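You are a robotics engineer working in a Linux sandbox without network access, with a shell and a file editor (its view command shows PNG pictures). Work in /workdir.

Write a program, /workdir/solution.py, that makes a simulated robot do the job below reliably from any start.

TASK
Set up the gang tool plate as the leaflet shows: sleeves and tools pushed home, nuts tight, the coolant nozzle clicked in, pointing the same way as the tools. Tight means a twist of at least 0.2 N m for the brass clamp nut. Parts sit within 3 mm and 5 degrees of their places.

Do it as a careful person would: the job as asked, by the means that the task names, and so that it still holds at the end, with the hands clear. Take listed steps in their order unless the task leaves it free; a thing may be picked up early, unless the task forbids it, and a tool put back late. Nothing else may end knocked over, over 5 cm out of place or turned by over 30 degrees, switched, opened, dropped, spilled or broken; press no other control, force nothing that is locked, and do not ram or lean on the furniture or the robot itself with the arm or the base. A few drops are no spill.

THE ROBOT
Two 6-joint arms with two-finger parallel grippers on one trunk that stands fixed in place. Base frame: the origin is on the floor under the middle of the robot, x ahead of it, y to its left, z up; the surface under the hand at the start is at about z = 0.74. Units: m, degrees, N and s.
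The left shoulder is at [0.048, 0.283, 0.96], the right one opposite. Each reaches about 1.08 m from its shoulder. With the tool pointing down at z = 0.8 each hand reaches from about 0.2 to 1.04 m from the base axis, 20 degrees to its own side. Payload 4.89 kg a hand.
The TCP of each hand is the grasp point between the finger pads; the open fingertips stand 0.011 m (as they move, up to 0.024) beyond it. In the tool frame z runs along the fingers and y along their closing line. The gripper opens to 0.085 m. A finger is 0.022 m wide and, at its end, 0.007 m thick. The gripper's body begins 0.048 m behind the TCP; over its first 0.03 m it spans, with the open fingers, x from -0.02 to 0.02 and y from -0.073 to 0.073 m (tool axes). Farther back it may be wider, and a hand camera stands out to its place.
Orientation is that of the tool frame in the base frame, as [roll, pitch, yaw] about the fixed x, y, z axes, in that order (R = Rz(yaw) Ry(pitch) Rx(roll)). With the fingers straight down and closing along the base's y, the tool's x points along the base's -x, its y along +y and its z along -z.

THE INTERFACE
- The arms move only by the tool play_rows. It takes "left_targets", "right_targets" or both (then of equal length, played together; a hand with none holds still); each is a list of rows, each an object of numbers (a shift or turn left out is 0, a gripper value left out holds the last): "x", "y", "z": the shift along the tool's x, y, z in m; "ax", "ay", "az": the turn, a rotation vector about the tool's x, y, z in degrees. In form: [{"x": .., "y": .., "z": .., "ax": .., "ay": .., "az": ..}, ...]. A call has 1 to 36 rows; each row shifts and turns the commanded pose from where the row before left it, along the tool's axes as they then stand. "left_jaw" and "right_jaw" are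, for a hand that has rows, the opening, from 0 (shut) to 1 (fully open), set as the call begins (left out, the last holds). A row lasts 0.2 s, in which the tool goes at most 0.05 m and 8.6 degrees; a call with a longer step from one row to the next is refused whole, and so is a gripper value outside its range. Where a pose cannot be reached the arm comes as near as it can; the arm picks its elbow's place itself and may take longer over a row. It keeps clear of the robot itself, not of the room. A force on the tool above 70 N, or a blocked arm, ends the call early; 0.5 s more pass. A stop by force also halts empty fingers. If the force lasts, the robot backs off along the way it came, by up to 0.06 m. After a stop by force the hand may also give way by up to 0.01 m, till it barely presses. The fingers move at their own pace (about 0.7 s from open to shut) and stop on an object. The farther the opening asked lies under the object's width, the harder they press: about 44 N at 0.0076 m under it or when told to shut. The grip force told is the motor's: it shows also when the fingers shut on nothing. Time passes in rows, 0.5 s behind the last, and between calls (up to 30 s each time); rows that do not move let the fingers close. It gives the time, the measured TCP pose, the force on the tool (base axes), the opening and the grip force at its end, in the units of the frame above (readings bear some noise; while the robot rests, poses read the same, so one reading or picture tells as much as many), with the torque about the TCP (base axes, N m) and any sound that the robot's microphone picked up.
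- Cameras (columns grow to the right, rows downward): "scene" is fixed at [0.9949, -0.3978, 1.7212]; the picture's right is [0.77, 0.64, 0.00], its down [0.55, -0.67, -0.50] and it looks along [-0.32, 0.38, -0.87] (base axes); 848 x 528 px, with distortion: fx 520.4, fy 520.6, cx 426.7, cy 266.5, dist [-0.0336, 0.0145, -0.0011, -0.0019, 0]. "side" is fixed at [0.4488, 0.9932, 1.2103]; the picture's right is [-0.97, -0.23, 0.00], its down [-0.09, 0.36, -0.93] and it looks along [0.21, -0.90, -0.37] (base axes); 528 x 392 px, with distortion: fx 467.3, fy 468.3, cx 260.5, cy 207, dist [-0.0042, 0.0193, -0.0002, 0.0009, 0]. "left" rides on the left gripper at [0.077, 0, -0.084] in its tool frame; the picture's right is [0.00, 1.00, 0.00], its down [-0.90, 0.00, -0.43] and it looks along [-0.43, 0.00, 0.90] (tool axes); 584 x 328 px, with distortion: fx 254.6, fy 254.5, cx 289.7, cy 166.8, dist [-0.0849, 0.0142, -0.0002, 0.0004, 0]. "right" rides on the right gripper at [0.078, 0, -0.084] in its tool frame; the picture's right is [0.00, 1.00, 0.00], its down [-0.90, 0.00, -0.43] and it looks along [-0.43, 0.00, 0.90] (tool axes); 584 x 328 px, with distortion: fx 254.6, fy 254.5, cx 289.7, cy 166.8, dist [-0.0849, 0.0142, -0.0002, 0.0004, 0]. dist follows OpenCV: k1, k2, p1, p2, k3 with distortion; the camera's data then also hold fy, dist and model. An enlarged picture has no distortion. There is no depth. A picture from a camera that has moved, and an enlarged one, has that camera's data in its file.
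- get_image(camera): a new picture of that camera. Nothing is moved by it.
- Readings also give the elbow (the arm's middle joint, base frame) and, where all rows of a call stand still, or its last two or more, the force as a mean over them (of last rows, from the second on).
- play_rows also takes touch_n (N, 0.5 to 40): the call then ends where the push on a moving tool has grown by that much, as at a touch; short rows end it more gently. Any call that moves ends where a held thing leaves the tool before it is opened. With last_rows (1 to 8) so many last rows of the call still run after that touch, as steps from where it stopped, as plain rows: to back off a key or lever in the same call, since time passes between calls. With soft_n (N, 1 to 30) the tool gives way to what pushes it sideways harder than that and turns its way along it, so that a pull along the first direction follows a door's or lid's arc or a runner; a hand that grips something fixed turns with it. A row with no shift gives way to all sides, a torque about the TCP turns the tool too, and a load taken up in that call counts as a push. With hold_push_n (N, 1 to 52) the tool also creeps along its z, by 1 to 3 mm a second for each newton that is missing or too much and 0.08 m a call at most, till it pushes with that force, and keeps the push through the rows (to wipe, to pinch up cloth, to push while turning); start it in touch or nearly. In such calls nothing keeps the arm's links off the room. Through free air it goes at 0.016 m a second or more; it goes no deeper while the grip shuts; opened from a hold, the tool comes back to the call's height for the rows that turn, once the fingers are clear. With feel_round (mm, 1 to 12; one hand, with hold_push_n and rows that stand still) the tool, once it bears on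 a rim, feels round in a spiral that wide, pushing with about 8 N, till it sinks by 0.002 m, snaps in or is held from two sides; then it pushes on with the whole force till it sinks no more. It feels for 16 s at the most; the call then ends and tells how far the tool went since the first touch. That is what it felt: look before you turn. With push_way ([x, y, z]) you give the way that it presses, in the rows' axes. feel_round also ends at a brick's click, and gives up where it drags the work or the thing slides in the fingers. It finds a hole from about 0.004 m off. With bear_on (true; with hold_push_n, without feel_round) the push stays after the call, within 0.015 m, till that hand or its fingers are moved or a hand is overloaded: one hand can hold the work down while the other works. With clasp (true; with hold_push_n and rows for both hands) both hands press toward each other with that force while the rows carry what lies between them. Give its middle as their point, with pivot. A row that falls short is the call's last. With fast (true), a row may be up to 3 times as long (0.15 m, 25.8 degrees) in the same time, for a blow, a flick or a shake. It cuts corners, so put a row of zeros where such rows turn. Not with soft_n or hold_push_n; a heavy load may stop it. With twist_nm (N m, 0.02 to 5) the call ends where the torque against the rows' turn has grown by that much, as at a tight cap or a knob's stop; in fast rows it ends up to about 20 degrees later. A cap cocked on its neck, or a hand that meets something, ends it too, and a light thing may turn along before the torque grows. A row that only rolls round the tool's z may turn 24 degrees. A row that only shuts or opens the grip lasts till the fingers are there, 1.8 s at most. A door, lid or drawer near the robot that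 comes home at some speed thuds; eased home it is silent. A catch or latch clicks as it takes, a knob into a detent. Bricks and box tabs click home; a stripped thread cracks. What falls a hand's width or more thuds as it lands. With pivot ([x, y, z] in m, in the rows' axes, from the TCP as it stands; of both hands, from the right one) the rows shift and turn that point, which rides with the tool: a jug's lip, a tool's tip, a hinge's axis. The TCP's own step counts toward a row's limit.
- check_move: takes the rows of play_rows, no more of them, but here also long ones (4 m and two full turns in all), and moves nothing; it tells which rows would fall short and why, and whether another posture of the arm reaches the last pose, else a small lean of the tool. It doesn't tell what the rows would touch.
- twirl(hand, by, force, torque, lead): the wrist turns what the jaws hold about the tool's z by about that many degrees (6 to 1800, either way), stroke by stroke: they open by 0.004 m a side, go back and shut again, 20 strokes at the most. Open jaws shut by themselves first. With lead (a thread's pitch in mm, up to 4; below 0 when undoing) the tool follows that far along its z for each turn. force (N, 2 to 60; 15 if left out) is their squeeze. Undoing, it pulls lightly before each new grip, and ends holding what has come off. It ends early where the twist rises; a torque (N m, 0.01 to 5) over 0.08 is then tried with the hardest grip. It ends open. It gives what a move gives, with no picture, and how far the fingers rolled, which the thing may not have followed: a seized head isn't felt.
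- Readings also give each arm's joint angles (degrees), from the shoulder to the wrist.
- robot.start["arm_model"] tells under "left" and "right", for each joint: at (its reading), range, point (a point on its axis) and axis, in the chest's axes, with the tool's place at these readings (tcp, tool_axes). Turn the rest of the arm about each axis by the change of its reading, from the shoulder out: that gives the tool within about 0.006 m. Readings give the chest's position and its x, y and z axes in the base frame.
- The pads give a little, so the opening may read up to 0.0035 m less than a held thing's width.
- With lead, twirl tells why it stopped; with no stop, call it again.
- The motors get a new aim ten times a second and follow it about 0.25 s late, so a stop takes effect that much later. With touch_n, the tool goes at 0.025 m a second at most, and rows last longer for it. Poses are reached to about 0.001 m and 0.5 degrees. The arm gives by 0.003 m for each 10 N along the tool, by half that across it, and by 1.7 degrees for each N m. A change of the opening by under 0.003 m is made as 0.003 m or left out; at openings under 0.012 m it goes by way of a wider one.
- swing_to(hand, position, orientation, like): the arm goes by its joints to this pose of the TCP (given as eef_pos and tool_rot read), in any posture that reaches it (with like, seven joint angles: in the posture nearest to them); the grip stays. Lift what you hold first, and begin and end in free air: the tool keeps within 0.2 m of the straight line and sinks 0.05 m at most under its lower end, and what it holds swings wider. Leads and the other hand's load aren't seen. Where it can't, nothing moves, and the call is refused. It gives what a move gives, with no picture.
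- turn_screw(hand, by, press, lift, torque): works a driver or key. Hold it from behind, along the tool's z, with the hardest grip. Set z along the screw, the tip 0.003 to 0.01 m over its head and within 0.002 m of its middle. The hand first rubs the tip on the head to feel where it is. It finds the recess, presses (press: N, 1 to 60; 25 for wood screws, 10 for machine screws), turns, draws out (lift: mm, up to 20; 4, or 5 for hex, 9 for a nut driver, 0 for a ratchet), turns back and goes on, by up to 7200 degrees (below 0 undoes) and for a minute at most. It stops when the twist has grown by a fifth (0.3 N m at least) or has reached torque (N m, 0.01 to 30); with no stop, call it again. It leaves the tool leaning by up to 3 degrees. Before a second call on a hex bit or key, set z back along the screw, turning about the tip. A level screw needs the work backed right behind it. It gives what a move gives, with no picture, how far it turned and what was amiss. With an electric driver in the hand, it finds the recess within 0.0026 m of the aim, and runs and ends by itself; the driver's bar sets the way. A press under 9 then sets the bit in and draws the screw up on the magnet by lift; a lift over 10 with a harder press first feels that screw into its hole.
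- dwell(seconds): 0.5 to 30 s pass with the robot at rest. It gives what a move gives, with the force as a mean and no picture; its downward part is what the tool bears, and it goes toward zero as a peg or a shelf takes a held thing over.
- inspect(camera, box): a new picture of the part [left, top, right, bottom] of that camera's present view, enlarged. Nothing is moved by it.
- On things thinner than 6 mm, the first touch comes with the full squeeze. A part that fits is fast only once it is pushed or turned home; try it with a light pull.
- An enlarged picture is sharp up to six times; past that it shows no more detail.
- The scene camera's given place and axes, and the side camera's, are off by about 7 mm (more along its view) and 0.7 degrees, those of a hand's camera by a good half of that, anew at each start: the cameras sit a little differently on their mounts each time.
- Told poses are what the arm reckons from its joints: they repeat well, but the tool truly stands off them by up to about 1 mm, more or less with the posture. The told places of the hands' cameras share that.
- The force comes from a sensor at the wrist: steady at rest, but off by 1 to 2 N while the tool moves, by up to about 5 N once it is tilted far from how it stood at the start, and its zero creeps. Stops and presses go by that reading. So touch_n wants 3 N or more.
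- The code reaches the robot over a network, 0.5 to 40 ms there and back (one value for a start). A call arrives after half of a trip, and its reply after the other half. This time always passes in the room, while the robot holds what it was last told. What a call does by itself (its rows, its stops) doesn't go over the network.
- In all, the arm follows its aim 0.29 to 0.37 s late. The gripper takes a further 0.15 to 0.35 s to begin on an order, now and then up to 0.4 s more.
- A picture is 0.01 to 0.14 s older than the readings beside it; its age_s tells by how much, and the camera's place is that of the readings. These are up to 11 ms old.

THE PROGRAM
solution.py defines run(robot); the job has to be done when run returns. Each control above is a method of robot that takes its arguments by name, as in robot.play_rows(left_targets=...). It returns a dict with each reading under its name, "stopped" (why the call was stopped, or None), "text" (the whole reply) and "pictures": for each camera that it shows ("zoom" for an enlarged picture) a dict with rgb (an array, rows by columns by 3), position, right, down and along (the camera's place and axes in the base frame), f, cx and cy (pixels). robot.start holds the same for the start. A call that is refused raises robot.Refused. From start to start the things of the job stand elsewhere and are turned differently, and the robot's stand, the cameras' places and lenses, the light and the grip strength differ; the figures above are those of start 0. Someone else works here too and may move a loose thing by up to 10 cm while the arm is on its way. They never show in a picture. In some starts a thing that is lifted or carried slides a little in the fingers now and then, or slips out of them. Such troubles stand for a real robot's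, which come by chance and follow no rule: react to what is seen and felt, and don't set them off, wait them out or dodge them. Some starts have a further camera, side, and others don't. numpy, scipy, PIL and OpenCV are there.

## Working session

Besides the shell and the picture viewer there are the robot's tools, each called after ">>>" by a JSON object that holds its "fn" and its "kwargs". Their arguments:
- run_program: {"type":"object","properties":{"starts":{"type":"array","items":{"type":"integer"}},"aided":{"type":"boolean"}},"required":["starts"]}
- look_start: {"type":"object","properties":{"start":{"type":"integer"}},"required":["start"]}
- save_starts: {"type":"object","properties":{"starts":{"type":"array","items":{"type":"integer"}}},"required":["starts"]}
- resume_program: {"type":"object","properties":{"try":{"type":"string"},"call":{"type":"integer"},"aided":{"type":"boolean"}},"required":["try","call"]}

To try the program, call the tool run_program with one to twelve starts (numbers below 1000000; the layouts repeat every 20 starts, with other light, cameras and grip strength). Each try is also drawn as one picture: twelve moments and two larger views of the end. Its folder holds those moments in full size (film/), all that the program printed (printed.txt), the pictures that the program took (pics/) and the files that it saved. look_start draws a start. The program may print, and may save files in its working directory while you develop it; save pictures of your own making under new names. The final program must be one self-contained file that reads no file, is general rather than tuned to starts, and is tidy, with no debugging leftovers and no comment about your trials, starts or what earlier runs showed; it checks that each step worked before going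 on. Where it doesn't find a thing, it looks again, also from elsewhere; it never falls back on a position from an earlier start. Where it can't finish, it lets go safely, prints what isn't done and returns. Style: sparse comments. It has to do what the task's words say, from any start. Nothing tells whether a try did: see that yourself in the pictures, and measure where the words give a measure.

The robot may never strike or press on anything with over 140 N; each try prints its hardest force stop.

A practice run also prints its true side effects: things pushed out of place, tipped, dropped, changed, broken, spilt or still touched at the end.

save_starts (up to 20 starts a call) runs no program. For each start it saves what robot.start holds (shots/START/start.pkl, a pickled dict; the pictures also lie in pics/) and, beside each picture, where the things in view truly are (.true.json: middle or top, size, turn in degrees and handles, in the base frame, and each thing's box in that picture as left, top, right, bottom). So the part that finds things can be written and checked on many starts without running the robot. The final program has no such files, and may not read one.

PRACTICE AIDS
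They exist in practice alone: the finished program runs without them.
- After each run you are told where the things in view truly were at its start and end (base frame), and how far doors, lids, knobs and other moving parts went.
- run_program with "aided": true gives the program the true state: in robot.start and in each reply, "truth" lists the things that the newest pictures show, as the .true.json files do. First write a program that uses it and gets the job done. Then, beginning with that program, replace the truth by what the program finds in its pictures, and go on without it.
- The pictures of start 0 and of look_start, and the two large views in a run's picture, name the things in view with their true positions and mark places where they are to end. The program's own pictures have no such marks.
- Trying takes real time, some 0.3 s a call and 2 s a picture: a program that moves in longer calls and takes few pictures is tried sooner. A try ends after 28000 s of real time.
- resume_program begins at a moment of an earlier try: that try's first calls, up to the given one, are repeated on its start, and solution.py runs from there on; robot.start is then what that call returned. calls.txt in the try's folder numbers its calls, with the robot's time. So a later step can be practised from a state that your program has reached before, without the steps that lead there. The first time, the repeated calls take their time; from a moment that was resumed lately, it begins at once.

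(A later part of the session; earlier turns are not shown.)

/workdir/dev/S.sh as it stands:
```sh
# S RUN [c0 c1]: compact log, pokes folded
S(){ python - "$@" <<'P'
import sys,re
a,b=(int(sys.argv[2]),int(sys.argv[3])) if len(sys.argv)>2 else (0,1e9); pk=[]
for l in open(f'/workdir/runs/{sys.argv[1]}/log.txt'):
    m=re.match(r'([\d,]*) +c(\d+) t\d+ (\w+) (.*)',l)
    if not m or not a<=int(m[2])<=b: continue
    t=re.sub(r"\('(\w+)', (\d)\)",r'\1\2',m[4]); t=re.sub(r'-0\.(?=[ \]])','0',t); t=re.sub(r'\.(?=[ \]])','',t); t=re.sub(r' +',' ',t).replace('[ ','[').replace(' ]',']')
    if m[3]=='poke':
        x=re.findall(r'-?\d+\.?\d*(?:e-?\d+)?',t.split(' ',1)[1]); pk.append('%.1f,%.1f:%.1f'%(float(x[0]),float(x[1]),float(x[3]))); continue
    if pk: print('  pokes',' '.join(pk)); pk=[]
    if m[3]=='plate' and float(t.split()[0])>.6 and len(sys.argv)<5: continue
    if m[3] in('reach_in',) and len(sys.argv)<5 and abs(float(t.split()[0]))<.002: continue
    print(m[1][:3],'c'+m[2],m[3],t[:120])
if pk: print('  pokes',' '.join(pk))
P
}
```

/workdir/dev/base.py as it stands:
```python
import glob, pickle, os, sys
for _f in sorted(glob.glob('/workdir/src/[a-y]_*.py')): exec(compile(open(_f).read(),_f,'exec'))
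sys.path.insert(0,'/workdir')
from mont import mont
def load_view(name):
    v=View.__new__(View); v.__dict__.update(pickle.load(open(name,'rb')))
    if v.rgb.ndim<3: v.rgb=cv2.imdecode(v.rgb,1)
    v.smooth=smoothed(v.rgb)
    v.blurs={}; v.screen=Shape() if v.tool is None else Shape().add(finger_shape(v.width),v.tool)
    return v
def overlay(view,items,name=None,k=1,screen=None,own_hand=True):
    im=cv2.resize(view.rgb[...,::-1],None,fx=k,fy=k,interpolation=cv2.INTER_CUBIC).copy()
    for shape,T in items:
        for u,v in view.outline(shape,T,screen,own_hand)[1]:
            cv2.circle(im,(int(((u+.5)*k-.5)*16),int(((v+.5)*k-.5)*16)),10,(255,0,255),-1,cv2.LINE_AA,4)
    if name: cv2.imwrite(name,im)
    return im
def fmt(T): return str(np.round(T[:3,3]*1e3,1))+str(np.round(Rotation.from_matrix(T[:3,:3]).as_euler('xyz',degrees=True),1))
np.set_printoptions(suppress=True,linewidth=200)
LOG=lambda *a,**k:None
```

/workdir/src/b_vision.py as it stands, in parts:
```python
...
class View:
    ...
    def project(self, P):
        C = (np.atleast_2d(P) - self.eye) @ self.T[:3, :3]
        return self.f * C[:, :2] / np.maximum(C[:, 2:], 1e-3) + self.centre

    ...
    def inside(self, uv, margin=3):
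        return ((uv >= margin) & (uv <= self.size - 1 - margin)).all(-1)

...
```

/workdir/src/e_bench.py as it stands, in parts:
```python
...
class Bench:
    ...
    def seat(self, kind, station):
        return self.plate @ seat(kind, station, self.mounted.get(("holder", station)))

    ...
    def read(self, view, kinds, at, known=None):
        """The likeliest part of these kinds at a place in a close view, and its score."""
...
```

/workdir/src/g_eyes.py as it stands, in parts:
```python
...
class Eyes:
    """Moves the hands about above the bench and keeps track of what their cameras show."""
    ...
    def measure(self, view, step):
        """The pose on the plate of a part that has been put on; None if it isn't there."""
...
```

>>> {"fn": "run_program", "kwargs": {"starts": [20,24,25,27,29,31,38,39]}}

```text
start 20: the program ran to its end; ended at 1873 s after 728 calls; force stops 0; side effects: none; picture: runs/021_start20/film.png
truly, at the start (base frame, m): gang tool plate middle [0.76, 0.013, 0.775], turned 70.0 degrees; split tool holder middle [0.776, 0.276, 0.76], turned 31.0 degrees; bronze reducing sleeve middle [0.75, -0.216, 0.77], turned -91.0 degrees; red bar stop middle [0.619, -0.326, 0.77], turned -91.0 degrees; split tool holder middle [0.523, 0.173, 0.76], turned -91.0 degrees; bronze reducing sleeve middle [0.749, -0.272, 0.77], turned -91.0 degrees; yellow center drill middle [0.622, -0.214, 0.77], turned -91.0 degrees; split tool holder middle [0.501, 0.364, 0.76], turned 135.0 degrees; bronze reducing sleeve middle [0.748, -0.328, 0.77], turned -91.0 degrees; blue twist drill middle [0.61, -0.382, 0.77], turned -91.0 degrees; split tool holder middle [0.89, 0.493, 0.76], turned 122.0 degrees; bronze reducing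 sleeve middle [0.748, -0.384, 0.77], turned -91.0 degrees; green countersink middle [0.62, -0.27, 0.77], turned -91.0 degrees; brass clamp nut middle [0.621, -0.149, 0.748], turned -86.0 degrees; brass clamp nut middle [0.892, 0.427, 0.748], turned 61.0 degrees; brass clamp nut middle [0.683, 0.274, 0.748], turned -33.0 degrees
truly, at the end (base frame, m): gang tool plate middle [0.76, 0.013, 0.775], turned 70.0 degrees; split tool holder middle [0.719, -0.097, 0.776], turned 69.0 degrees; bronze reducing sleeve middle [0.725, -0.107, 0.778], turned 69.0 degrees; red bar stop middle [0.755, -0.118, 0.777], turned 69.0 degrees; split tool holder middle [0.742, -0.035, 0.776], turned 69.0 degrees; bronze reducing sleeve middle [0.748, -0.045, 0.778], turned 69.0 degrees; yellow center drill middle [0.776, -0.056, 0.777], turned 68.0 degrees; split tool holder middle [0.764, 0.027, 0.776], turned 69.0 degrees; bronze reducing sleeve middle [0.77, 0.017, 0.778], turned 69.0 degrees; blue twist drill middle [0.808, 0.002, 0.777], turned 69.0 degrees; split tool holder middle [0.787, 0.089, 0.776], turned 69.0 degrees; bronze reducing sleeve middle [0.793, 0.079, 0.778], turned 69.0 degrees; green countersink middle [0.822, 0.068, 0.777], turned 69.0 degrees; brass clamp nut middle [0.755, -0.025, 0.804], turned -98.0 degrees; brass clamp nut middle [0.8, 0.099, 0.804], turned 2.0 degrees; brass clamp nut middle [0.778, 0.037, 0.804], turned -77.0 degrees
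The gang tool plate is set up.
calls 728 t 1873.3 real 4996 fail {'stage': 0.5, 'noz0': 1.9}

start 24: the program ran to its end; ended at 1954 s after 832 calls; force stops 0; side effects: none; picture: runs/021_start24/film.png
truly, at the start (base frame, m): gang tool plate middle [0.657, -0.008, 0.775], turned -175.0 degrees; split tool holder middle [0.432, 0.377, 0.76], turned 167.0 degrees; bronze reducing sleeve middle [0.821, -0.107, 0.77], turned -83.0 degrees; red bar stop middle [0.707, -0.234, 0.77], turned -83.0 degrees; split tool holder middle [0.772, 0.155, 0.76], turned -129.0 degrees; bronze reducing sleeve middle [0.828, -0.163, 0.77], turned -83.0 degrees; yellow center drill middle [0.695, -0.122, 0.77], turned -83.0 degrees; split tool holder middle [0.642, 0.146, 0.76], turned -123.0 degrees; bronze reducing sleeve middle [0.835, -0.218, 0.77], turned -83.0 degrees; blue twist drill middle [0.704, -0.29, 0.77], turned -83.0 degrees; split tool holder middle [0.673, 0.385, 0.76], turned -3.0 degrees; bronze reducing sleeve middle [0.841, -0.274, 0.77], turned -83.0 degrees; green countersink middle [0.7, -0.178, 0.77], turned -83.0 degrees; brass clamp nut middle [0.532, 0.285, 0.748], turned 30.0 degrees; brass clamp nut middle [0.814, 0.093, 0.748], turned 11.0 degrees; brass clamp nut middle [0.746, 0.314, 0.748], turned -97.0 degrees
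truly, at the end (base frame, m): gang tool plate middle [0.657, -0.008, 0.775], turned -175.0 degrees; split tool holder middle [0.642, -0.01, 0.776], turned -176.0 degrees; bronze reducing sleeve middle [0.78, 0.012, 0.778], turned -176.0 degrees; red bar stop middle [0.778, 0.043, 0.777], turned -176.0 degrees; split tool holder middle [0.708, -0.004, 0.776], turned -176.0 degrees; bronze reducing sleeve middle [0.714, 0.006, 0.778], turned -176.0 degrees; yellow center drill middle [0.712, 0.036, 0.777], turned -176.0 degrees; split tool holder middle [0.774, 0.002, 0.776], turned -176.0 degrees; bronze reducing sleeve middle [0.583, -0.006, 0.778], turned -177.0 degrees; blue twist drill middle [0.646, 0.041, 0.777], turned -175.0 degrees; split tool holder middle [0.577, -0.016, 0.776], turned -176.0 degrees; bronze reducing sleeve middle [0.649, 0.0, 0.778], turned -176.0 degrees; green countersink middle [0.581, 0.025, 0.777], turned -177.0 degrees; brass clamp nut middle [0.627, -0.001, 0.804], turned -17.0 degrees; brass clamp nut middle [0.759, 0.01, 0.804], turned -32.0 degrees; brass clamp nut middle [0.562, -0.007, 0.804], turned -143.0 degrees
The gang tool plate is set up.
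calls 832 t 1954.4 real 5416 fail {'sle1': 1, 'sle2': 1, 'stage': 1.0, 'nut2': 0.6}

start 25: the program ran to its end; ended at 1884 s after 762 calls; force stops 0; side effects: none; picture: runs/021_start25/film.png
truly, at the start (base frame, m): gang tool plate middle [0.684, -0.075, 0.775], turned 100.0 degrees; split tool holder middle [0.839, 0.281, 0.76], turned 109.0 degrees; bronze reducing sleeve middle [0.777, -0.338, 0.77], turned -91.0 degrees; red bar stop middle [0.646, -0.448, 0.77], turned -91.0 degrees; split tool holder middle [0.582, 0.31, 0.76], turned -10.0 degrees; bronze reducing sleeve middle [0.776, -0.394, 0.77], turned -91.0 degrees; yellow center drill middle [0.65, -0.336, 0.77], turned -91.0 degrees; split tool holder middle [0.512, 0.392, 0.76], turned 104.0 degrees; bronze reducing sleeve middle [0.775, -0.45, 0.77], turned -91.0 degrees; blue twist drill middle [0.636, -0.503, 0.77], turned -91.0 degrees; split tool holder middle [0.757, 0.131, 0.76], turned -103.0 degrees; bronze reducing sleeve middle [0.774, -0.506, 0.77], turned -91.0 degrees; green countersink middle [0.648, -0.392, 0.77], turned -91.0 degrees; brass clamp nut middle [0.548, -0.092, 0.748], turned -99.0 degrees; brass clamp nut middle [0.552, 0.139, 0.748], turned 138.0 degrees; brass clamp nut middle [0.852, 0.069, 0.748], turned 163.0 degrees
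truly, at the end (base frame, m): gang tool plate middle [0.686, -0.074, 0.775], turned 70.0 degrees; split tool holder middle [0.69, -0.06, 0.776], turned 69.0 degrees; bronze reducing sleeve middle [0.652, -0.194, 0.778], turned 70.0 degrees; red bar stop middle [0.682, -0.205, 0.777], turned 70.0 degrees; split tool holder middle [0.668, -0.122, 0.776], turned 69.0 degrees; bronze reducing sleeve middle [0.674, -0.132, 0.778], turned 69.0 degrees; yellow center drill middle [0.702, -0.143, 0.777], turned 69.0 degrees; split tool holder middle [0.712, 0.002, 0.776], turned 69.0 degrees; bronze reducing sleeve middle [0.696, -0.07, 0.778], turned 69.0 degrees; blue twist drill middle [0.735, -0.085, 0.776], turned 69.0 degrees; split tool holder middle [0.646, -0.185, 0.776], turned 69.0 degrees; bronze reducing sleeve middle [0.719, -0.008, 0.778], turned 70.0 degrees; green countersink middle [0.748, -0.019, 0.777], turned 70.0 degrees; brass clamp nut middle [0.66, -0.174, 0.804], turned -125.0 degrees; brass clamp nut middle [0.704, -0.05, 0.804], turned 113.0 degrees; brass clamp nut middle [0.726, 0.012, 0.804], turned -149.0 degrees
The gang tool plate is set up.
calls 762 t 1883.5 real 5187 fail {'hol0': 0.3, 'yel1': 0.3, 'stage': 0.5, 'nut0': 1}

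start 27: the program ran to its end; ended at 1878 s after 718 calls; force stops 0; side effects: none; picture: runs/021_start27/film.png
truly, at the start (base frame, m): gang tool plate middle [0.759, 0.03, 0.775], turned -95.0 degrees; split tool holder middle [0.658, 0.04, 0.76], turned 29.0 degrees; bronze reducing sleeve middle [0.656, -0.201, 0.77], turned -64.0 degrees; red bar stop middle [0.588, -0.358, 0.77], turned -64.0 degrees; split tool holder middle [0.66, 0.271, 0.76], turned -11.0 degrees; bronze reducing sleeve middle [0.681, -0.252, 0.77], turned -64.0 degrees; yellow center drill middle [0.541, -0.257, 0.77], turned -64.0 degrees; split tool holder middle [0.5, 0.057, 0.76], turned -124.0 degrees; bronze reducing sleeve middle [0.705, -0.302, 0.77], turned -64.0 degrees; blue twist drill middle [0.604, -0.413, 0.77], turned -64.0 degrees; split tool holder middle [0.584, 0.052, 0.76], turned 21.0 degrees; bronze reducing sleeve middle [0.729, -0.353, 0.77], turned -64.0 degrees; green countersink middle [0.565, -0.307, 0.77], turned -64.0 degrees; brass clamp nut middle [0.593, 0.321, 0.748], turned 107.0 degrees; brass clamp nut middle [0.679, 0.445, 0.748], turned -7.0 degrees; brass clamp nut middle [0.797, 0.503, 0.748], turned -141.0 degrees
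truly, at the end (base frame, m): gang tool plate middle [0.759, 0.03, 0.775], turned -95.0 degrees; split tool holder middle [0.771, 0.147, 0.776], turned -96.0 degrees; bronze reducing sleeve middle [0.762, 0.155, 0.778], turned -96.0 degrees; red bar stop middle [0.731, 0.158, 0.777], turned -97.0 degrees; split tool holder middle [0.752, -0.05, 0.776], turned -97.0 degrees; bronze reducing sleeve middle [0.756, 0.089, 0.778], turned -97.0 degrees; yellow center drill middle [0.726, 0.093, 0.777], turned -97.0 degrees; split tool holder middle [0.758, 0.015, 0.776], turned -97.0 degrees; bronze reducing sleeve middle [0.75, 0.024, 0.778], turned -97.0 degrees; blue twist drill middle [0.709, 0.028, 0.777], turned -97.0 degrees; split tool holder middle [0.764, 0.081, 0.776], turned -97.0 degrees; bronze reducing sleeve middle [0.743, -0.042, 0.778], turned -97.0 degrees; green countersink middle [0.713, -0.038, 0.777], turned -97.0 degrees; brass clamp nut middle [0.754, 0.068, 0.804], turned 65.0 degrees; brass clamp nut middle [0.747, 0.002, 0.804], turned -62.0 degrees; brass clamp nut middle [0.741, -0.064, 0.804], turned 160.0 degrees
The gang tool plate is set up.
calls 718 t 1877.5 real 5227 fail {'stage': 0.5, 'noz0': 0.3}

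start 29: the program ran to its end; ended at 2050 s after 865 calls; force stops 0; side effects: none; picture: runs/021_start29/film.png
truly, at the start (base frame, m): gang tool plate middle [0.774, -0.063, 0.775], turned -100.0 degrees; split tool holder middle [0.67, -0.059, 0.76], turned 52.0 degrees; bronze reducing sleeve middle [0.661, -0.272, 0.77], turned -79.0 degrees; red bar stop middle [0.556, -0.407, 0.77], turned -79.0 degrees; split tool holder middle [0.591, 0.086, 0.76], turned -154.0 degrees; bronze reducing sleeve middle [0.672, -0.327, 0.77], turned -79.0 degrees; yellow center drill middle [0.536, -0.297, 0.77], turned -79.0 degrees; split tool holder middle [0.566, 0.209, 0.76], turned 88.0 degrees; bronze reducing sleeve middle [0.683, -0.382, 0.77], turned -79.0 degrees; blue twist drill middle [0.558, -0.464, 0.77], turned -79.0 degrees; split tool holder middle [0.705, 0.19, 0.76], turned 123.0 degrees; bronze reducing sleeve middle [0.693, -0.437, 0.77], turned -79.0 degrees; green countersink middle [0.546, -0.352, 0.77], turned -79.0 degrees; brass clamp nut middle [0.507, 0.033, 0.748], turned 107.0 degrees; brass clamp nut middle [0.505, -0.07, 0.748], turned 99.0 degrees; brass clamp nut middle [0.517, 0.085, 0.748], turned -52.0 degrees
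truly, at the end (base frame, m): gang tool plate middle [0.774, -0.063, 0.775], turned -100.0 degrees; split tool holder middle [0.784, -0.013, 0.776], turned -101.0 degrees; bronze reducing sleeve middle [0.788, 0.061, 0.778], turned -101.0 degrees; red bar stop middle [0.757, 0.067, 0.777], turned -101.0 degrees; split tool holder middle [0.796, 0.052, 0.776], turned -102.0 degrees; bronze reducing sleeve middle [0.753, -0.134, 0.778], turned 72.0 degrees; yellow center drill middle [0.747, 0.002, 0.777], turned -102.0 degrees; split tool holder middle [0.761, -0.143, 0.776], turned -102.0 degrees; bronze reducing sleeve middle [0.764, -0.069, 0.778], turned -101.0 degrees; blue twist drill middle [0.725, -0.061, 0.777], turned -101.0 degrees; split tool holder middle [0.772, -0.078, 0.776], turned -101.0 degrees; bronze reducing sleeve middle [0.776, -0.004, 0.778], turned -101.0 degrees; green countersink middle [0.723, -0.128, 0.777], turned -101.0 degrees; brass clamp nut middle [0.784, 0.04, 0.804], turned -80.0 degrees; brass clamp nut middle [0.772, -0.025, 0.804], turned 78.0 degrees; brass clamp nut middle [0.76, -0.09, 0.804], turned -67.0 degrees
The gang tool plate is set up.
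calls 865 t 2050.4 real 5529 fail {'sle1': 1, 'sle2': 1, 'stage': 0.5, 'nut0': 0.3, 'noz0': 1.3}

start 31: the program ran to its end; ended at 2394 s after 1073 calls; force stops 3, the hardest at 74 N; side effects: none; picture: runs/021_start31/film.png
truly, at the start (base frame, m): gang tool plate middle [0.632, 0.042, 0.775], turned -31.0 degrees; split tool holder middle [0.862, 0.242, 0.76], turned 96.0 degrees; bronze reducing sleeve middle [0.767, -0.232, 0.77], turned -115.0 degrees; red bar stop middle [0.603, -0.28, 0.77], turned -115.0 degrees; split tool holder middle [0.595, 0.2, 0.76], turned -30.0 degrees; bronze reducing sleeve middle [0.744, -0.283, 0.77], turned -115.0 degrees; yellow center drill middle [0.651, -0.179, 0.77], turned -115.0 degrees; split tool holder middle [0.554, 0.354, 0.76], turned 101.0 degrees; bronze reducing sleeve middle [0.721, -0.334, 0.77], turned -115.0 degrees; blue twist drill middle [0.572, -0.328, 0.77], turned -115.0 degrees; split tool holder middle [0.629, 0.308, 0.76], turned 160.0 degrees; bronze reducing sleeve middle [0.697, -0.385, 0.77], turned -115.0 degrees; green countersink middle [0.627, -0.23, 0.77], turned -115.0 degrees; brass clamp nut middle [0.849, -0.039, 0.748], turned -135.0 degrees; brass clamp nut middle [0.757, 0.255, 0.748], turned -95.0 degrees; brass clamp nut middle [0.84, 0.024, 0.748], turned -115.0 degrees
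truly, at the end (base frame, m): gang tool plate middle [0.636, 0.027, 0.775], turned -46.0 degrees; split tool holder middle [0.6, 0.064, 0.776], turned -47.0 degrees; bronze reducing sleeve middle [0.543, 0.11, 0.778], turned -47.0 degrees; red bar stop middle [0.52, 0.088, 0.777], turned -47.0 degrees; split tool holder middle [0.554, 0.111, 0.776], turned -47.0 degrees; bronze reducing sleeve middle [0.589, 0.063, 0.778], turned -47.0 degrees; yellow center drill middle [0.567, 0.042, 0.777], turned -48.0 degrees; split tool holder middle [0.647, 0.017, 0.776], turned -47.0 degrees; bronze reducing sleeve middle [0.635, 0.015, 0.778], turned -47.0 degrees; blue twist drill middle [0.605, -0.012, 0.777], turned -48.0 degrees; split tool holder middle [0.693, -0.03, 0.776], turned -47.0 degrees; bronze reducing sleeve middle [0.681, -0.032, 0.778], turned -47.0 degrees; green countersink middle [0.658, -0.053, 0.777], turned -48.0 degrees; brass clamp nut middle [0.604, 0.047, 0.804], turned -143.0 degrees; brass clamp nut middle [0.65, 0.0, 0.804], turned -147.0 degrees; brass clamp nut middle [0.557, 0.094, 0.804], turned -139.0 degrees
The gang tool plate is set up.
calls 1073 t 2394.3 real 6734 fail {'hol0': 0.3, 'stage': 1.0, 'noz0': 3.3}

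start 38: the program ran to its end; ended at 2021 s after 826 calls; force stops 0; side effects: none; picture: runs/021_start38/film.png
truly, at the start (base frame, m): gang tool plate middle [0.77, 0.072, 0.775], turned -88.0 degrees; split tool holder middle [0.553, 0.187, 0.76], turned 61.0 degrees; bronze reducing sleeve middle [0.741, -0.164, 0.77], turned -100.0 degrees; red bar stop middle [0.595, -0.253, 0.77], turned -100.0 degrees; split tool holder middle [0.592, 0.329, 0.76], turned 123.0 degrees; bronze reducing sleeve middle [0.731, -0.219, 0.77], turned -100.0 degrees; yellow center drill middle [0.615, -0.143, 0.77], turned -100.0 degrees; split tool holder middle [0.644, 0.181, 0.76], turned -39.0 degrees; bronze reducing sleeve middle [0.722, -0.274, 0.77], turned -100.0 degrees; blue twist drill middle [0.577, -0.307, 0.77], turned -100.0 degrees; split tool holder middle [0.576, 0.486, 0.76], turned -107.0 degrees; bronze reducing sleeve middle [0.713, -0.33, 0.77], turned -100.0 degrees; green countersink middle [0.605, -0.198, 0.77], turned -100.0 degrees; brass clamp nut middle [0.71, 0.375, 0.748], turned -95.0 degrees; brass clamp nut middle [0.519, 0.407, 0.748], turned -137.0 degrees; brass clamp nut middle [0.798, 0.314, 0.748], turned 73.0 degrees
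truly, at the end (base frame, m): gang tool plate middle [0.77, 0.072, 0.775], turned -88.0 degrees; split tool holder middle [0.769, 0.124, 0.776], turned -90.0 degrees; bronze reducing sleeve middle [0.758, 0.197, 0.778], turned -89.0 degrees; red bar stop middle [0.726, 0.196, 0.777], turned -89.0 degrees; split tool holder middle [0.772, 0.058, 0.776], turned -89.0 degrees; bronze reducing sleeve middle [0.76, 0.131, 0.778], turned -90.0 degrees; yellow center drill middle [0.73, 0.13, 0.777], turned -89.0 degrees; split tool holder middle [0.767, 0.19, 0.776], turned -89.0 degrees; bronze reducing sleeve middle [0.762, 0.065, 0.778], turned -89.0 degrees; blue twist drill middle [0.722, 0.064, 0.777], turned -89.0 degrees; split tool holder middle [0.774, -0.008, 0.776], turned -90.0 degrees; bronze reducing sleeve middle [0.764, -0.001, 0.778], turned -89.0 degrees; green countersink middle [0.734, -0.002, 0.777], turned -89.0 degrees; brass clamp nut middle [0.76, 0.109, 0.804], turned -144.0 degrees; brass clamp nut middle [0.765, -0.023, 0.804], turned 158.0 degrees; brass clamp nut middle [0.758, 0.175, 0.804], turned 42.0 degrees
The gang tool plate is set up.
calls 826 t 2020.9 real 5356 fail {'yel1': 2.2, 'stage': 0.5, 'noz0': 0.3}

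start 39: the program ran to its end; ended at 2173 s after 929 calls; force stops 0; side effects: none; picture: runs/021_start39/film.png
truly, at the start (base frame, m): gang tool plate middle [0.811, -0.063, 0.775], turned -93.0 degrees; split tool holder middle [0.627, -0.076, 0.76], turned 11.0 degrees; bronze reducing sleeve middle [0.774, -0.287, 0.77], turned -66.0 degrees; red bar stop middle [0.703, -0.442, 0.77], turned -66.0 degrees; split tool holder middle [0.861, 0.18, 0.76], turned 155.0 degrees; bronze reducing sleeve middle [0.797, -0.338, 0.77], turned -66.0 degrees; yellow center drill middle [0.658, -0.34, 0.77], turned -66.0 degrees; split tool holder middle [0.995, 0.219, 0.76], turned 25.0 degrees; bronze reducing sleeve middle [0.82, -0.389, 0.77], turned -66.0 degrees; blue twist drill middle [0.718, -0.497, 0.77], turned -66.0 degrees; split tool holder middle [0.51, 0.215, 0.76], turned -169.0 degrees; bronze reducing sleeve middle [0.843, -0.44, 0.77], turned -66.0 degrees; green countersink middle [0.68, -0.391, 0.77], turned -66.0 degrees; brass clamp nut middle [0.733, -0.127, 0.748], turned 50.0 degrees; brass clamp nut middle [0.722, -0.02, 0.748], turned 129.0 degrees; brass clamp nut middle [0.775, 0.231, 0.748], turned 174.0 degrees
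truly, at the end (base frame, m): gang tool plate middle [0.811, -0.063, 0.775], turned -93.0 degrees; split tool holder middle [0.818, 0.054, 0.776], turned -94.0 degrees; bronze reducing sleeve middle [0.803, 0.062, 0.778], turned -93.0 degrees; red bar stop middle [0.771, 0.064, 0.777], turned -94.0 degrees; split tool holder middle [0.814, -0.012, 0.776], turned -95.0 degrees; bronze reducing sleeve middle [0.797, -0.07, 0.778], turned -94.0 degrees; yellow center drill middle [0.77, -0.002, 0.777], turned -95.0 degrees; split tool holder middle [0.807, -0.144, 0.776], turned -94.0 degrees; bronze reducing sleeve middle [0.801, -0.004, 0.778], turned -94.0 degrees; blue twist drill middle [0.756, -0.067, 0.776], turned -94.0 degrees; split tool holder middle [0.811, -0.078, 0.776], turned -94.0 degrees; bronze reducing sleeve middle [0.796, -0.136, 0.778], turned -94.0 degrees; green countersink middle [0.764, -0.134, 0.777], turned -94.0 degrees; brass clamp nut middle [0.797, -0.158, 0.804], turned 8.0 degrees; brass clamp nut middle [0.807, 0.04, 0.804], turned 119.0 degrees; brass clamp nut middle [0.804, -0.026, 0.804], turned 136.0 degrees
dev limit
Not done: sleeve 1, sleeve 2, sleeve 3, sleeve 4, red 1, yellow 2, blue 3, green 4
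calls 929 t 2172.7 real 5596 fail {'sle2': 0.3, 'stage': 0.5, 'nut0': 1, 'nut1': 0.6, 'nut2': 0.3, 'noz0': 1.3, 'sle0': 107}
```

```bash
cd /workdir && . dev/S.sh; for s in 20 24 25 27 29 31 38 39; do echo "== $s"; S 021_start$s | grep -E " (trouble|moved|recovery|gone) " | cut -c1-110; done
```

```text
== 20
 c660 moved nozzle0 a part has been laid somewhere else
 c677 moved nozzle0 a part has been laid somewhere else
 c677 trouble nozzle0 no clear way for the left hand
 c686 moved nozzle0 the nozzle lies differently
== 24
 c228 trouble sleeve1 the sleeve has slipped out of the fingers
 c284 trouble sleeve2 the sleeve has slipped out of the fingers
 c644 moved nut2 the nut has moved
 c649 moved nut2 the nut isn't where it was
== 25
 c76 moved holder0 the plate has been moved to where there is room
 c373 moved yellow1 the yellow lies differently
 c531 trouble nut0 the nut isn't home
== 27
 c677 moved nozzle0 a part has been laid somewhere else
== 29
 c271 trouble sleeve1 the sleeve has slipped out of the fingers
 c335 trouble sleeve2 the sleeve has slipped out of the fingers
 c584 moved nut0 the nut has moved
151 c587 gone nut [504.1 -69.9 739.8][0 0 0]
 c792 trouble nozzle0 the nozzle has slipped out of the fingers
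 c818 moved nozzle0 a part has been laid somewhere else
== 31
 c76 moved holder0 the plate has been moved to where there is room
 c736 moved nozzle0 a part has been laid somewhere else
 c931 trouble nozzle0 the nozzle isn't home
 c955 trouble nozzle0 the nozzle isn't home
 c1007 trouble nozzle0 the nozzle isn't home
== 38
 c406 trouble yellow1 the yellow sits oddly in the fingers
 c444 moved yellow1 the yellow lies differently
 c450 moved yellow1 the yellow lies differently
 c456 moved yellow1 the yellow lies differently
 c463 moved yellow1 the yellow lies differently
 c780 moved nozzle0 a part has been laid somewhere else
== 39
 c290 moved sleeve2 the sleeve lies differently
 c537 trouble nut0 the nut can't be seated as it is held
 c601 moved nut1 the nut has moved
 c605 moved nut1 the nut isn't where it was
 c656 moved nut2 the nut lies differently
 c761 moved nozzle0 a part has been laid somewhere else
 c774 trouble nozzle0 the nozzle can't be seated as it is held
 c820 trouble sleeve0 there is no room to take hold of the sleeve
 c824 trouble sleeve0 there is no room to take hold of the sleeve
 c854 trouble sleeve0 there is no room to take hold of the sleeve
 c858 trouble sleeve0 there is no room to take hold of the sleeve
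 c862 trouble sleeve0 there is no room to take hold of the sleeve
 c892 trouble sleeve0 there is no room to take hold of the sleeve
 c896 trouble sleeve0 there is no room to take hold of the sleeve
 c900 trouble sleeve0 there is no room to take hold of the sleeve
```

View /workdir/runs/021_start31/film.png

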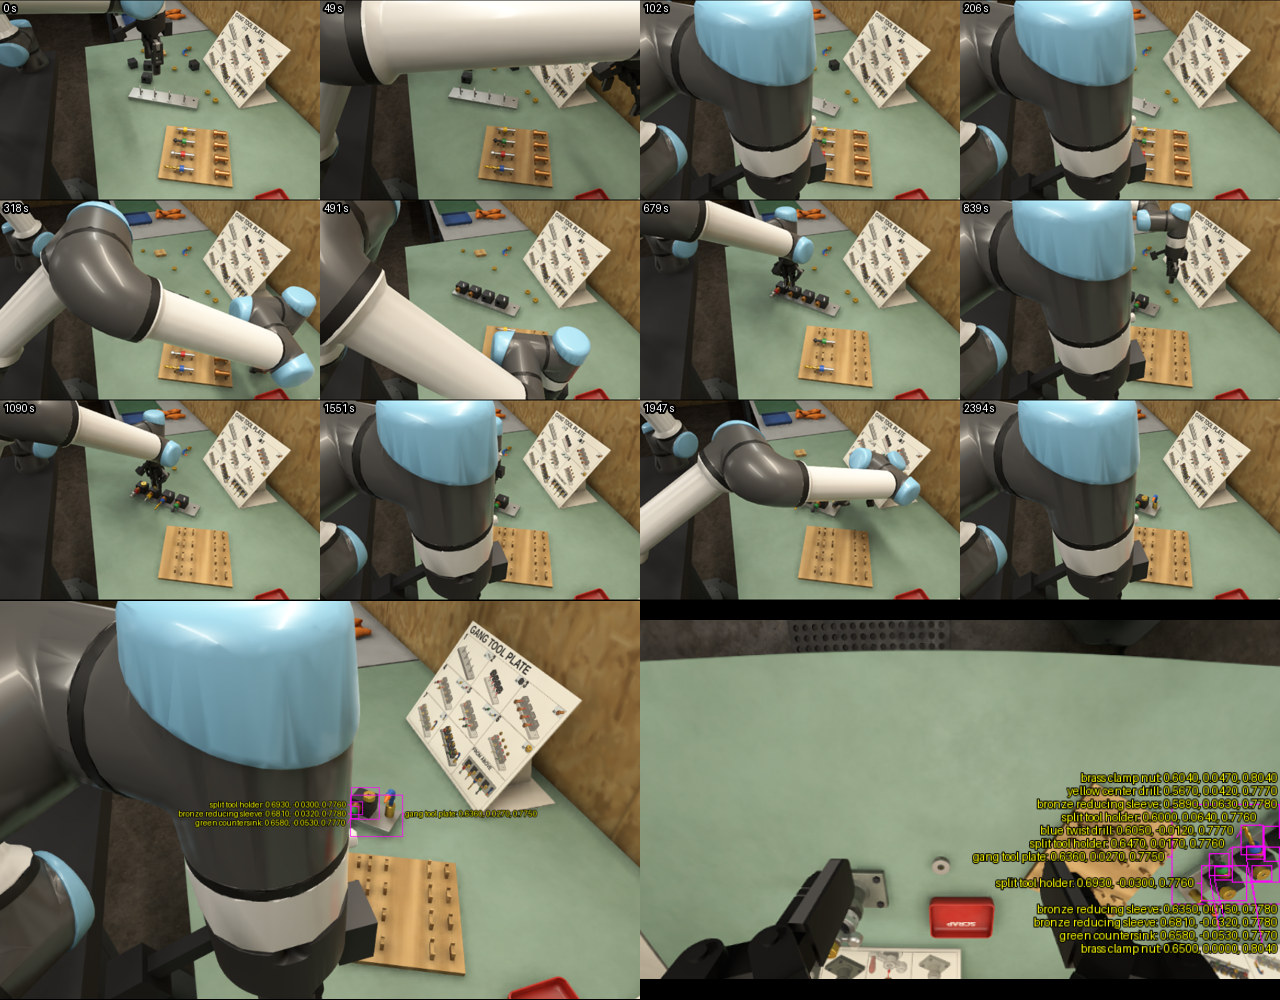

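```bash
cd /workdir && . dev/S.sh; S 021_start31 736 1100 | grep -v -E "identify|survey" | cut -c1-400; echo; S 021_start39 800 830 v| grep -v -E "identify|survey" | cut -c1-130
```

```text
 c736 moved nozzle0 a part has been laid somewhere else
 c736 pick nozzle0 right 1.68
184 c743 near nozzle 0.904 [0.1 -0.2 0][0.2 0.1 0.2]
 c750 closed nozzle 0.0195 [0.1 0 0.6][0 -0.4 0]
185 c754 held nozzle 0.802 [-0.4 -0.2 -0.4][-0.1 0 0.1]
  pokes -0.1,0.4:0.7 -0.1,0.4:0.7 0.1,0.4:0.7 0.2,0.2:0.6 -0.2,0.0:0.8 -0.1,0.2:1.2 -0.2,0.4:1.1 -0.1,0.0:0.5
187 c794 held nozzle 0.751 [-0.1 -0.1 -0.2][0.1 0 0]
  pokes -0.5,1.3:-4.3 -1.4,0.3:-4.5 -1.0,1.1:-4.4 0.4,1.7:-4.6 0.3,-0.2:-1.8 0.9,1.7:-4.3 0.6,1.6:-4.4 -1.2,0.1:-4.3
189 c839 held nozzle 0.925 [1.5 0 7.2][-0.2 6.6 -0.3]
  pokes -0.2,0.2:1.5 -0.3,0.2:1.5 -0.1,0.1:1.4 -0.2,0.1:1.4 -0.2,-0.0:1.4 -0.0,0.3:1.5 0.1,-0.6:1.5 0.5,0.4:1.5 0.3,-0.1:1.7 1.1,-1.0:1.4 0.5,-0.3:1.6
191 c884 held nozzle 0.69 [-0.5 0 -0.5][0.1 0 -0.1]
  pokes 0.6,0.9:0.8 0.9,-0.6:0.7 -0.8,-0.3:0.8 1.4,0.2:0.9 -0.7,1.1:1.0 -0.5,-2.0:1.3 0.0,-2.1:1.9 0.3,-2.2:2.7 0.0,-2.1:3.6 0.0,-2.4:5.1
 c920 push nozzle0 10 [-0.1 -2.2 3.3][-0.5 -0.2 0.1] [-1.6 3.8 5.6] False
 c921 push nozzle0 16 [0 -2.3 3.4][-0.4 -0.1 0.2] [-0.3 2.8 2] False
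 c922 push nozzle0 22 [-0.2 -2.2 3.3][-0.2 -0.3 0.1] [-0.2 2.8 2.4] False
 c923 push nozzle0 28 [-0.1 -2.3 3.2][-0.2 0.2 0.1] [-1.5 2.6 5.3] False
 c924 push nozzle0 34 [-0.2 -2.4 2.8][-0.2 -0.2 0] [-1.9 3.1 6.5] False
 c925 push nozzle0 40 [-0.4 -2 2.5][-0.9 0.1 0] [-5.7 2 40.4] False
194 c931 measure nozzle0 0.957 0.82 [0.1 0.2 4.3][-1.6 -1 -0.1]
 c931 trouble nozzle0 the nozzle isn't home
196 c935 measure nozzle0 0.457 0.433 [-0.1 0.4 0.2][-1 1.5 -0.1]
 c942 closed nozzle 0.0195 [-0.6 0 -0.3][0 0.1 0]
 c944 push nozzle0 10 [-0.1 0.1 0.1][-0.3 0 0.1] [-1.3 2.5 1.9] False
 c945 push nozzle0 16 [0 0.1 0.1][-0.4 -0.1 0] [-1.2 2.7 2.8] False
 c946 push nozzle0 22 [0 0.1 0][-0.8 -0.1 0.1] [-5.1 1.6 22.2] False
 c947 push nozzle0 28 [-0.1 0.2 -0.3][-1.5 -0.1 0.1] [-10.3 1 45.5] False
 c948 push nozzle0 34 [-0.2 0.7 -3.6][-1.5 -0.2 0] [-15.3 0.2 65.2] False
 c949 push nozzle0 40 [-0.2 0.6 -3.5][-1.5 -0.2 0] [-4.9 1.8 9.6] False
199 c955 measure nozzle0 0.811 0.827 [0 0 3.4][0 -0.1 0]
 c955 trouble nozzle0 the nozzle isn't home
213 c985 measure nozzle0 0.623 0.466 [-0.2 0.6 0.4][-1.2 1.8 -0.8]
214 c987 plate 0.595 [-0.1 0.5 0][0 0 0]
 c994 closed nozzle 0.0195 [-0.4 0 0][0 0.3 0]
 c996 push nozzle0 10 [0.1 -0.1 0.3][-0.5 -0.2 0.2] [-2.4 3.1 2.5] False
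 c997 push nozzle0 16 [0.1 -0.1 0.4][-0.6 -0.4 0.3] [-3.2 2.9 2.8] False
 c998 push nozzle0 22 [0.1 0 0.3][-0.8 -0.3 -0.1] [-8 1.4 22.6] False
 c999 push nozzle0 28 [-0.1 0 -0.2][-1.6 -0.4 -0.2] [-13.5 0.9 47.8] False
 c1000 push nozzle0 34 [-0.3 1 -3.9][-1.4 -0.2 -0.1] [-17.1 0 66.8] False
 c1001 push nozzle0 40 [-0.4 1 -3.9][-1.3 -0.2 -0.1] [-3.6 1.9 5.6] False
216 c1007 measure nozzle0 0.866 0.834 [0.1 0 3.1][0 -0.1 0]
 c1007 trouble nozzle0 the nozzle isn't home
218 c1011 measure nozzle0 0.475 0.56 [-0.2 0.6 2.3][-2.3 -1 -2.2]
 c1020 closed nozzle 0.0195 [0.5 0 0.7][0 0.1 0]
 c1022 push nozzle0 10 [0 0.1 0][-0.4 -0.3 0.1] [-3.3 2.4 2.3] False
 c1023 push nozzle0 16 [-0.1 0 0][-0.6 -0.3 0.1] [-3.4 2.7 2.7] False
 c1024 push nozzle0 22 [-0.1 0 -0.1][-0.9 -0.4 0.1] [-7.6 1.6 23.3] False
 c1025 push nozzle0 28 [-0.3 -0.1 -0.5][-1.7 -0.4 0] [-12.9 1 46] False
 c1026 push nozzle0 34 [-0.2 0.9 -5.2][-1.5 -0.2 0.1] [-19 0 62.9] False
 c1027 push nozzle0 40 [-0.2 0.9 -5.1][-1.4 -0.2 0.1] [-4.6 1.3 6.7] False
221 c1033 measure nozzle0 0.837 0.819 [0 0 2.1][0 -0.2 0]
223 c1035 measure sleeve0 0.967 0.735 [0 0 -0.6][-0.2 0 0]
224 c1035 measure red0 0.61 0.984 [0 0.1 0.4][0.1 0 0]
225 c1035 measure nut0 0.821 0.81 [0.1 0 0.3][0 0 0]
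227 c1037 measure sleeve1 0.948 0.815 [0 0 -0.9][-0.1 0 0]
228 c1037 measure yellow1 0.643 0.959 [0 0 -1.1][0.3 -0.1 0]
229 c1037 measure nut1 0.866 0.846 [0.1 0 0][0 0 0]
231 c1039 measure sleeve2 0.966 0.726 [0 0 -1][-0.1 0 0]
232 c1039 measure blue2 0.698 0.971 [0 0.1 0.1][0.3 0 0]
233 c1039 measure nut2 0.841 0.856 [0.1 0 -0.5][0 0.1 0]
235 c1041 measure sleeve3 0.99 0.688 [0 0 -1][0 0 0]
236 c1041 measure green3 0.862 0.996 [0.1 0.2 -1][-0.1 -0.2 0]
237 c1041 measure nut3 0.888 0.832 [0 0 -0.3][0 0 0]
239 c1043 measure nozzle0 0.556 0.684 [-0.2 0.6 0.2][-2.8 -2.1 -3.8]
241 c1045 measure nozzle0 0.575 0.639 [-0.1 0.5 1][-3 -1.9 -3.2]
 c1054 closed nozzle 0.0199 [-0.7 0 0.1][0 -0.1 0]
 c1056 push nozzle0 10 [0.1 0.2 1.1][-0.6 -0.6 0.1] [-2.5 3.2 1.3] False
 c1057 push nozzle0 16 [0.1 0.2 1.1][-0.6 -0.6 0.4] [-4.5 3.7 3.2] False
 c1058 push nozzle0 22 [0.1 0.2 -1.5][-0.9 -0.6 0] [-8.2 0.3 20.8] True
244 c1062 measure nozzle0 0.924 0.768 [0 0 -0.1][0 0.1 0]
246 c1064 measure sleeve0 0.968 0.744 [0 0.1 -0.7][-0.3 0 0]
247 c1064 measure red0 0.497 0.995 [0 0.1 0.5][0.1 0 0]
248 c1064 measure nut0 0.801 0.818 [0.1 0 -0.5][0 0 0]
250 c1066 measure sleeve1 0.932 0.778 [0 0 -1][-0.1 0 0]
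251 c1066 measure yellow1 0.61 0.953 [0 0.1 -1.1][0.1 -0.1 0]
252 c1066 measure nut1 0.84 0.847 [0.1 0 -0.3][0 0 0]
254 c1068 measure sleeve2 0.965 0.732 [0 -0.1 -1][-0.1 0 0]
255 c1068 measure blue2 0.722 0.966 [0.1 0.1 -1][0.3 -0.1 0]
256 c1068 measure nut2 0.845 0.86 [0.1 0 -0.3][0 0 0]
258 c1070 measure sleeve3 0.974 0.732 [0 0.1 -1.1][0 0 0]
259 c1070 measure green3 0.83 0.992 [0.1 0.1 -1.1][-0.1 -0.2 0]
260 c1070 measure nut3 0.875 0.831 [0 0 -0.7][0.1 0 0]
262 c1072 measure nozzle0 0.903 0.775 [0.2 0.1 -0.7][-1.7 -0.3 2.3]

  pokes -0.1,-0.2:1.5 0.0,-0.3:3.0 0.1,-0.3:5.7
 c805 push nozzle0 10 [-0.4 -0.3 -0.4][-1 0 0.2] [-8.7 5.1 34.5] True
204 c809 plate 0.638 [0.6 -0.5 0][0 0 -0.1]
205 c809 measure nozzle0 0.866 0.79 [0 0 -0.2][0 0.1 0]
206 c812 plate 0.529 [-0.9 0.9 0][0 0 -0.1]
207 c812 measure sleeve0 0.789 0.847 [0 0.1 -6.4][0 -0.1 0]
208 c812 measure red0 0.577 0.908 [0.1 0.1 -7.9][-0.2 -0.2 0]
209 c812 measure nut0 0.906 0.943 [0.2 0 -0.6][0 0.1 0]
210 c814 plate 0.636 [0.3 -0.7 0][0 0 0.2]
211 c814 measure sleeve1 0.907 0.777 [0 0 -5.4][0 0 0]
212 c814 measure yellow1 0.709 0.989 [0 -0.1 -5][0 0 0]
213 c814 measure nut1 0.954 0.891 [0 0 -0.6][0 0 0]
214 c816 plate 0.739 [-0.4 0.6 0][0 0 -0.1]
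215 c816 measure sleeve2 0.943 0.783 [0 0.1 -5.8][-0.1 0 0]
216 c816 measure blue2 0.727 0.966 [0.1 -0.2 -6.5][0.2 -0.2 0]
217 c816 measure nut2 0.907 0.884 [-0.1 0.1 0][0 0 0]
218 c818 plate 0.737 [0.2 -0.4 0][0 0 0]
219 c818 measure sleeve3 0.966 0.799 [0 0 -2.6][-0.1 -0.1 0]
220 c818 measure green3 0.812 0.996 [0.1 0 -4.5][0 -0.2 0]
221 c818 measure nut3 0.921 0.827 [-0.1 0.1 0.1][0 -0.1 0]
222 c820 plate 0.749 [-0.1 -0.2 0][0 0 0.2]
223 c820 measure nozzle0 0.879 0.806 [0.1 0.1 -0.3][-1 -0.8 0.4]
 c820 trouble sleeve0 there is no room to take hold of the sleeve
224 c824 plate 0.744 [-0.4 0.8 0][0 0 -0.5]
225 c824 measure sleeve0 0.801 0.807 [0 0 -6.4][0 0 0]
 c824 trouble sleeve0 there is no room to take hold of the sleeve
```

```bash
cd /workdir && . dev/S.sh; S 021_start39 495 540 | grep -E "measure|trouble" | cut -c1-100; cat > dev/track.py <<'EOF'
exec(open('/workdir/dev/sh.py').read())
import time,sys
def LOG(tag,*a,**k): print('%s%d %.2f %5.1f |'%(a[0][0][:3],a[0][1],a[1],a[3][2,3]*1e3),end=' ')
run,a,b=sys.argv[1],int(sys.argv[2]),int(sys.argv[3])
L={l[:3]:' '.join(l.split()[1:6]) for l in open(f'/workdir/runs/{run}/log.txt')}
for f in sorted(glob.glob(f'/workdir/runs/{run}/*_plate.pkl')):
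    n=int(os.path.basename(f)[:3])
    if not a<=n<=b: continue
    v=load_view(f); x=v.extra
    e=Eyes.__new__(Eyes); e.bench=Bench(); e.bench.plate=x['T']; e.bench.mounted=x['scene']['mounted']
    print(n,L['%03d'%n][:22],end=' ')
    for i in range(4):
        if v.inside(v.project(e.bench.seat('sleeve',i)[:3,3]),20)[0]: e.measure(v,('sleeve',i))
    print()
EOF
export OMP_NUM_THREADS=1; python dev/track.py 021_start39 120 222
```

```text
110 c512 measure green3 0.821 0.991 [0.1 0 -0.1][0.2 -0.1 0]
112 c514 measure sleeve0 0.818 0.774 [0 0 -0.9][0 -0.1 0]
113 c514 measure red0 0.601 0.941 [0.1 0.2 -0.8][0.1 -0.2 0]
115 c516 measure sleeve1 0.944 0.786 [0.1 0.1 -0.4][0 0 0]
116 c516 measure yellow1 0.677 0.929 [0 0.1 -0.4][-0.1 -0.1 0]
118 c518 measure sleeve2 0.945 0.733 [0 0.1 -0.5][0 -0.1 0]
119 c518 measure blue2 0.76 0.969 [0.1 -0.2 0.3][0 -0.1 0]
121 c520 measure sleeve3 0.971 0.764 [0 0 -0.4][0 -0.1 0]
122 c520 measure green3 0.815 0.991 [0.1 0 -0.1][0.1 -0.1 0]
 c537 trouble nut0 the nut can't be seated as it is held
120 c520 t829 plate 0.697  sle1 0.90  -0.5 | sle2 0.89  -0.5 | sle3 0.98  -0.2 | 
126 c537 t856 plate 0.538  sle0 0.64  -5.7 | sle1 0.84  -4.6 | sle2 0.67  -5.5 | 
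128 c546 t876 plate 0.526  sle0 0.74  -6.2 | sle1 0.73  -5.4 | sle2 0.80  -5.8 | 
133 c562 t900 plate 0.62 [ sle0 0.78  -5.9 | sle1 0.89  -5.3 | sle2 0.80  -5.8 | 
134 c571 t963 plate 0.489  sle0 0.83  -6.2 | sle1 0.83  -5.3 | 
136 c578 t1022 plate 0.502 sle0 0.85  -6.0 | sle1 0.87  -5.3 | 
138 c582 t1076 plate 0.507 sle0 0.82  -5.8 | sle1 0.81  -5.1 | 
140 c589 t1096 plate 0.539 sle0 0.91  -6.1 | sle1 0.86  -5.4 | 
142 c592 t1100 plate 0.584 sle0 0.92  -6.1 | sle1 0.93  -5.4 | sle2 0.87  -5.9 | 
151 c621 t1139 plate 0.534 sle0 0.81  -5.9 | sle1 0.83  -5.4 | sle2 0.81  -5.8 | sle3 0.56  -2.6 | 
152 c630 t1203 plate 0.434 sle0 0.74  -6.4 | sle1 0.75  -5.8 | sle2 0.72  -5.9 | 
154 c637 t1262 plate 0.414 sle0 0.72  -6.4 | sle1 0.82  -5.6 | sle2 0.55  -6.0 | 
156 c644 t1322 plate 0.455 sle0 0.75  -6.5 | sle1 0.77  -5.8 | sle2 0.61  -6.0 | 
158 c649 t1340 plate 0.453 sle0 0.79  -6.3 | sle1 0.81  -5.7 | sle2 0.64  -5.9 | 
160 c652 t1342 plate 0.522 sle0 0.78  -6.1 | sle1 0.79  -5.5 | sle2 0.83  -5.9 | sle3 0.78  -2.6 | 
167 c671 t1370 plate 0.597 sle0 0.88  -5.2 | sle1 0.84  -4.7 | sle2 0.71  -5.4 | sle3 0.85  -2.7 | 
168 c679 t1434 plate 0.504 sle1 0.90  -5.5 | sle2 0.85  -6.1 | sle3 0.78  -2.7 | 
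170 c683 t1489 plate 0.512 sle1 0.92  -5.3 | sle2 0.87  -5.9 | sle3 0.77  -2.6 | 
172 c687 t1545 plate 0.524 sle1 0.89  -5.5 | sle2 0.86  -6.1 | sle3 0.80  -2.7 | 
174 c694 t1566 plate 0.57  sle1 0.83  -5.5 | sle2 0.83  -5.8 | sle3 0.77  -2.7 | 
176 c697 t1569 plate 0.618 sle1 0.93  -5.4 | sle2 0.91  -5.9 | sle3 0.94  -2.8 | 
181 c713 t1592 plate 0.594 sle1 0.78  -4.5 | sle2 0.93  -5.4 | sle3 0.95  -2.8 | 
182 c722 t1656 plate 0.431 sle2 0.94  -5.6 | sle3 0.87  -2.5 | 
184 c726 t1712 plate 0.449 sle2 0.95  -5.3 | sle3 0.90  -2.2 | 
186 c733 t1772 plate 0.459 sle2 0.92  -5.3 | sle3 0.85  -2.2 | 
188 c737 t1788 plate 0.511 sle2 0.86  -6.0 | sle3 0.85  -2.6 | 
190 c740 t1791 plate 0.658 sle2 0.91  -5.8 | sle3 0.93  -2.8 | 
198 c783 t1857 plate 0.636 sle3 0.82  -2.9 | 
203 c797 t1884 plate 0.66  sle0 0.10   0.9 | sle1 0.42 -29.8 | sle2 0.78  -4.8 | sle3 0.96  -2.2 | 
204 c809 t1905 plate 0.638 sle0 0.00   0.0 | sle1 0.00   0.0 | sle2 0.00   0.0 | sle3 0.00   0.0 | 
206 c812 t1914 plate 0.529 sle0 0.80  -6.2 | sle1 0.86  -5.6 | sle2 0.77  -6.0 | 
210 c814 t1917 plate 0.636 sle0 0.81  -6.4 | sle1 0.90  -5.6 | sle2 0.86  -5.9 | sle3 0.67  -3.2 | 
214 c816 t1921 plate 0.739 sle0 0.86  -6.4 | sle1 0.86  -5.5 | sle2 0.93  -6.0 | sle3 0.90  -3.0 | 
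218 c818 t1925 plate 0.737 sle1 0.88  -5.5 | sle2 0.90  -5.8 | sle3 0.96  -3.0 | 
222 c820 t1928 plate 0.749 sle3 0.51  -1.3 | 
```

```bash
cd /workdir && . dev/S.sh; S 021_start39 520 548 v | cut -c1-160; sed -n '520,540p' runs/021_start39/calls.txt | cut -c1-200; cat dev/u6.py; python dev/u6.py 021 39:120,39:126,39:123,39:124 2 1200
```

```text
120 c520 plate 0.697 [0 -0.3 0][0 0 0]
121 c520 measure sleeve3 0.971 0.764 [0 0 -0.4][0 -0.1 0]
122 c520 measure green3 0.815 0.991 [0.1 0 -0.1][0.1 -0.1 0]
 c520 pick nut0 left 0.00736
123 c523 identify ['nut'] [0.732 -0.126 0.751] nut[732.4 -126.6 739.8][0 0 0]0.74 0.668
124 c527 near nut 0.898 [0.8 0.2 -0.2][0 -0.2 0]
 c533 reach_in -0.000549 None
 c534 closed nut 0.0243 [-0.3 0 -0.4][0 -0.3 0]
125 c537 held nut 0.445 [1.3 0 10.2][0 22.9 0]
126 c537 plate 0.538 [0.3 0.8 0][0 0 -0.1]
 c537 trouble nut0 the nut can't be seated as it is held
127 c539 held nut 0.595 [3.8 0.1 -7.7][0 36.9 0]
128 c546 plate 0.526 [0 -0.3 0][0 0 0]
129 c546 measure nut0 0.11 0 [0 0 1.2][0 0 0]
 c546 pick nut0 right 0.0191
520 828.6 s inspect
521 835.1 s play_rows
522 839.8 s play_rows
523 839.8 s inspect
524 840.7 s get_image
525 842.2 s play_rows
526 843.1 s play_rows
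527 843.1 s inspect
528 844.0 s play_rows
529 845.2 s play_rows
530 846.4 s play_rows
531 847.7 s play_rows
532 848.9 s play_rows
533 850.3 s play_rows
534 851.8 s play_rows
535 853.2 s play_rows
536 856.3 s play_rows
537 856.3 s inspect
538 860.8 s play_rows
539 860.8 s inspect
540 863.0 s play_rows
exec(open('/workdir/dev/sh.py').read())
ims=[];lab=[]
for spec in sys.argv[2].split(','):
    st,n=map(int,spec.split(':')); v=lv(f'{sys.argv[1]}_start{st}',n); a=v.extra['args']; sc=v.extra['scene']
    b=Bench(); b.plate=sc['plate']; b.mounted=sc['mounted']; items=[]; screen=None
    if 'T' in v.extra:
        if isinstance(a[0],tuple): items=[(SHAPES[a[0][0]],v.extra['T'])]; screen=Shape().add(b.assembly(a[0]),b.plate,edges=False)
        elif isinstance(a[0],str): items=[(SHAPES[a[0]],v.extra['T'])]
        else: items=[(b.assembly(),v.extra['T'])]
    ims.append(overlay(v,items,screen=screen)); lab.append(spec)
tile(ims,int(sys.argv[3]) if len(sys.argv)>3 else 3,'v/a.png',labels=lab,w=int(sys.argv[4]) if len(sys.argv)>4 else 1400)
```

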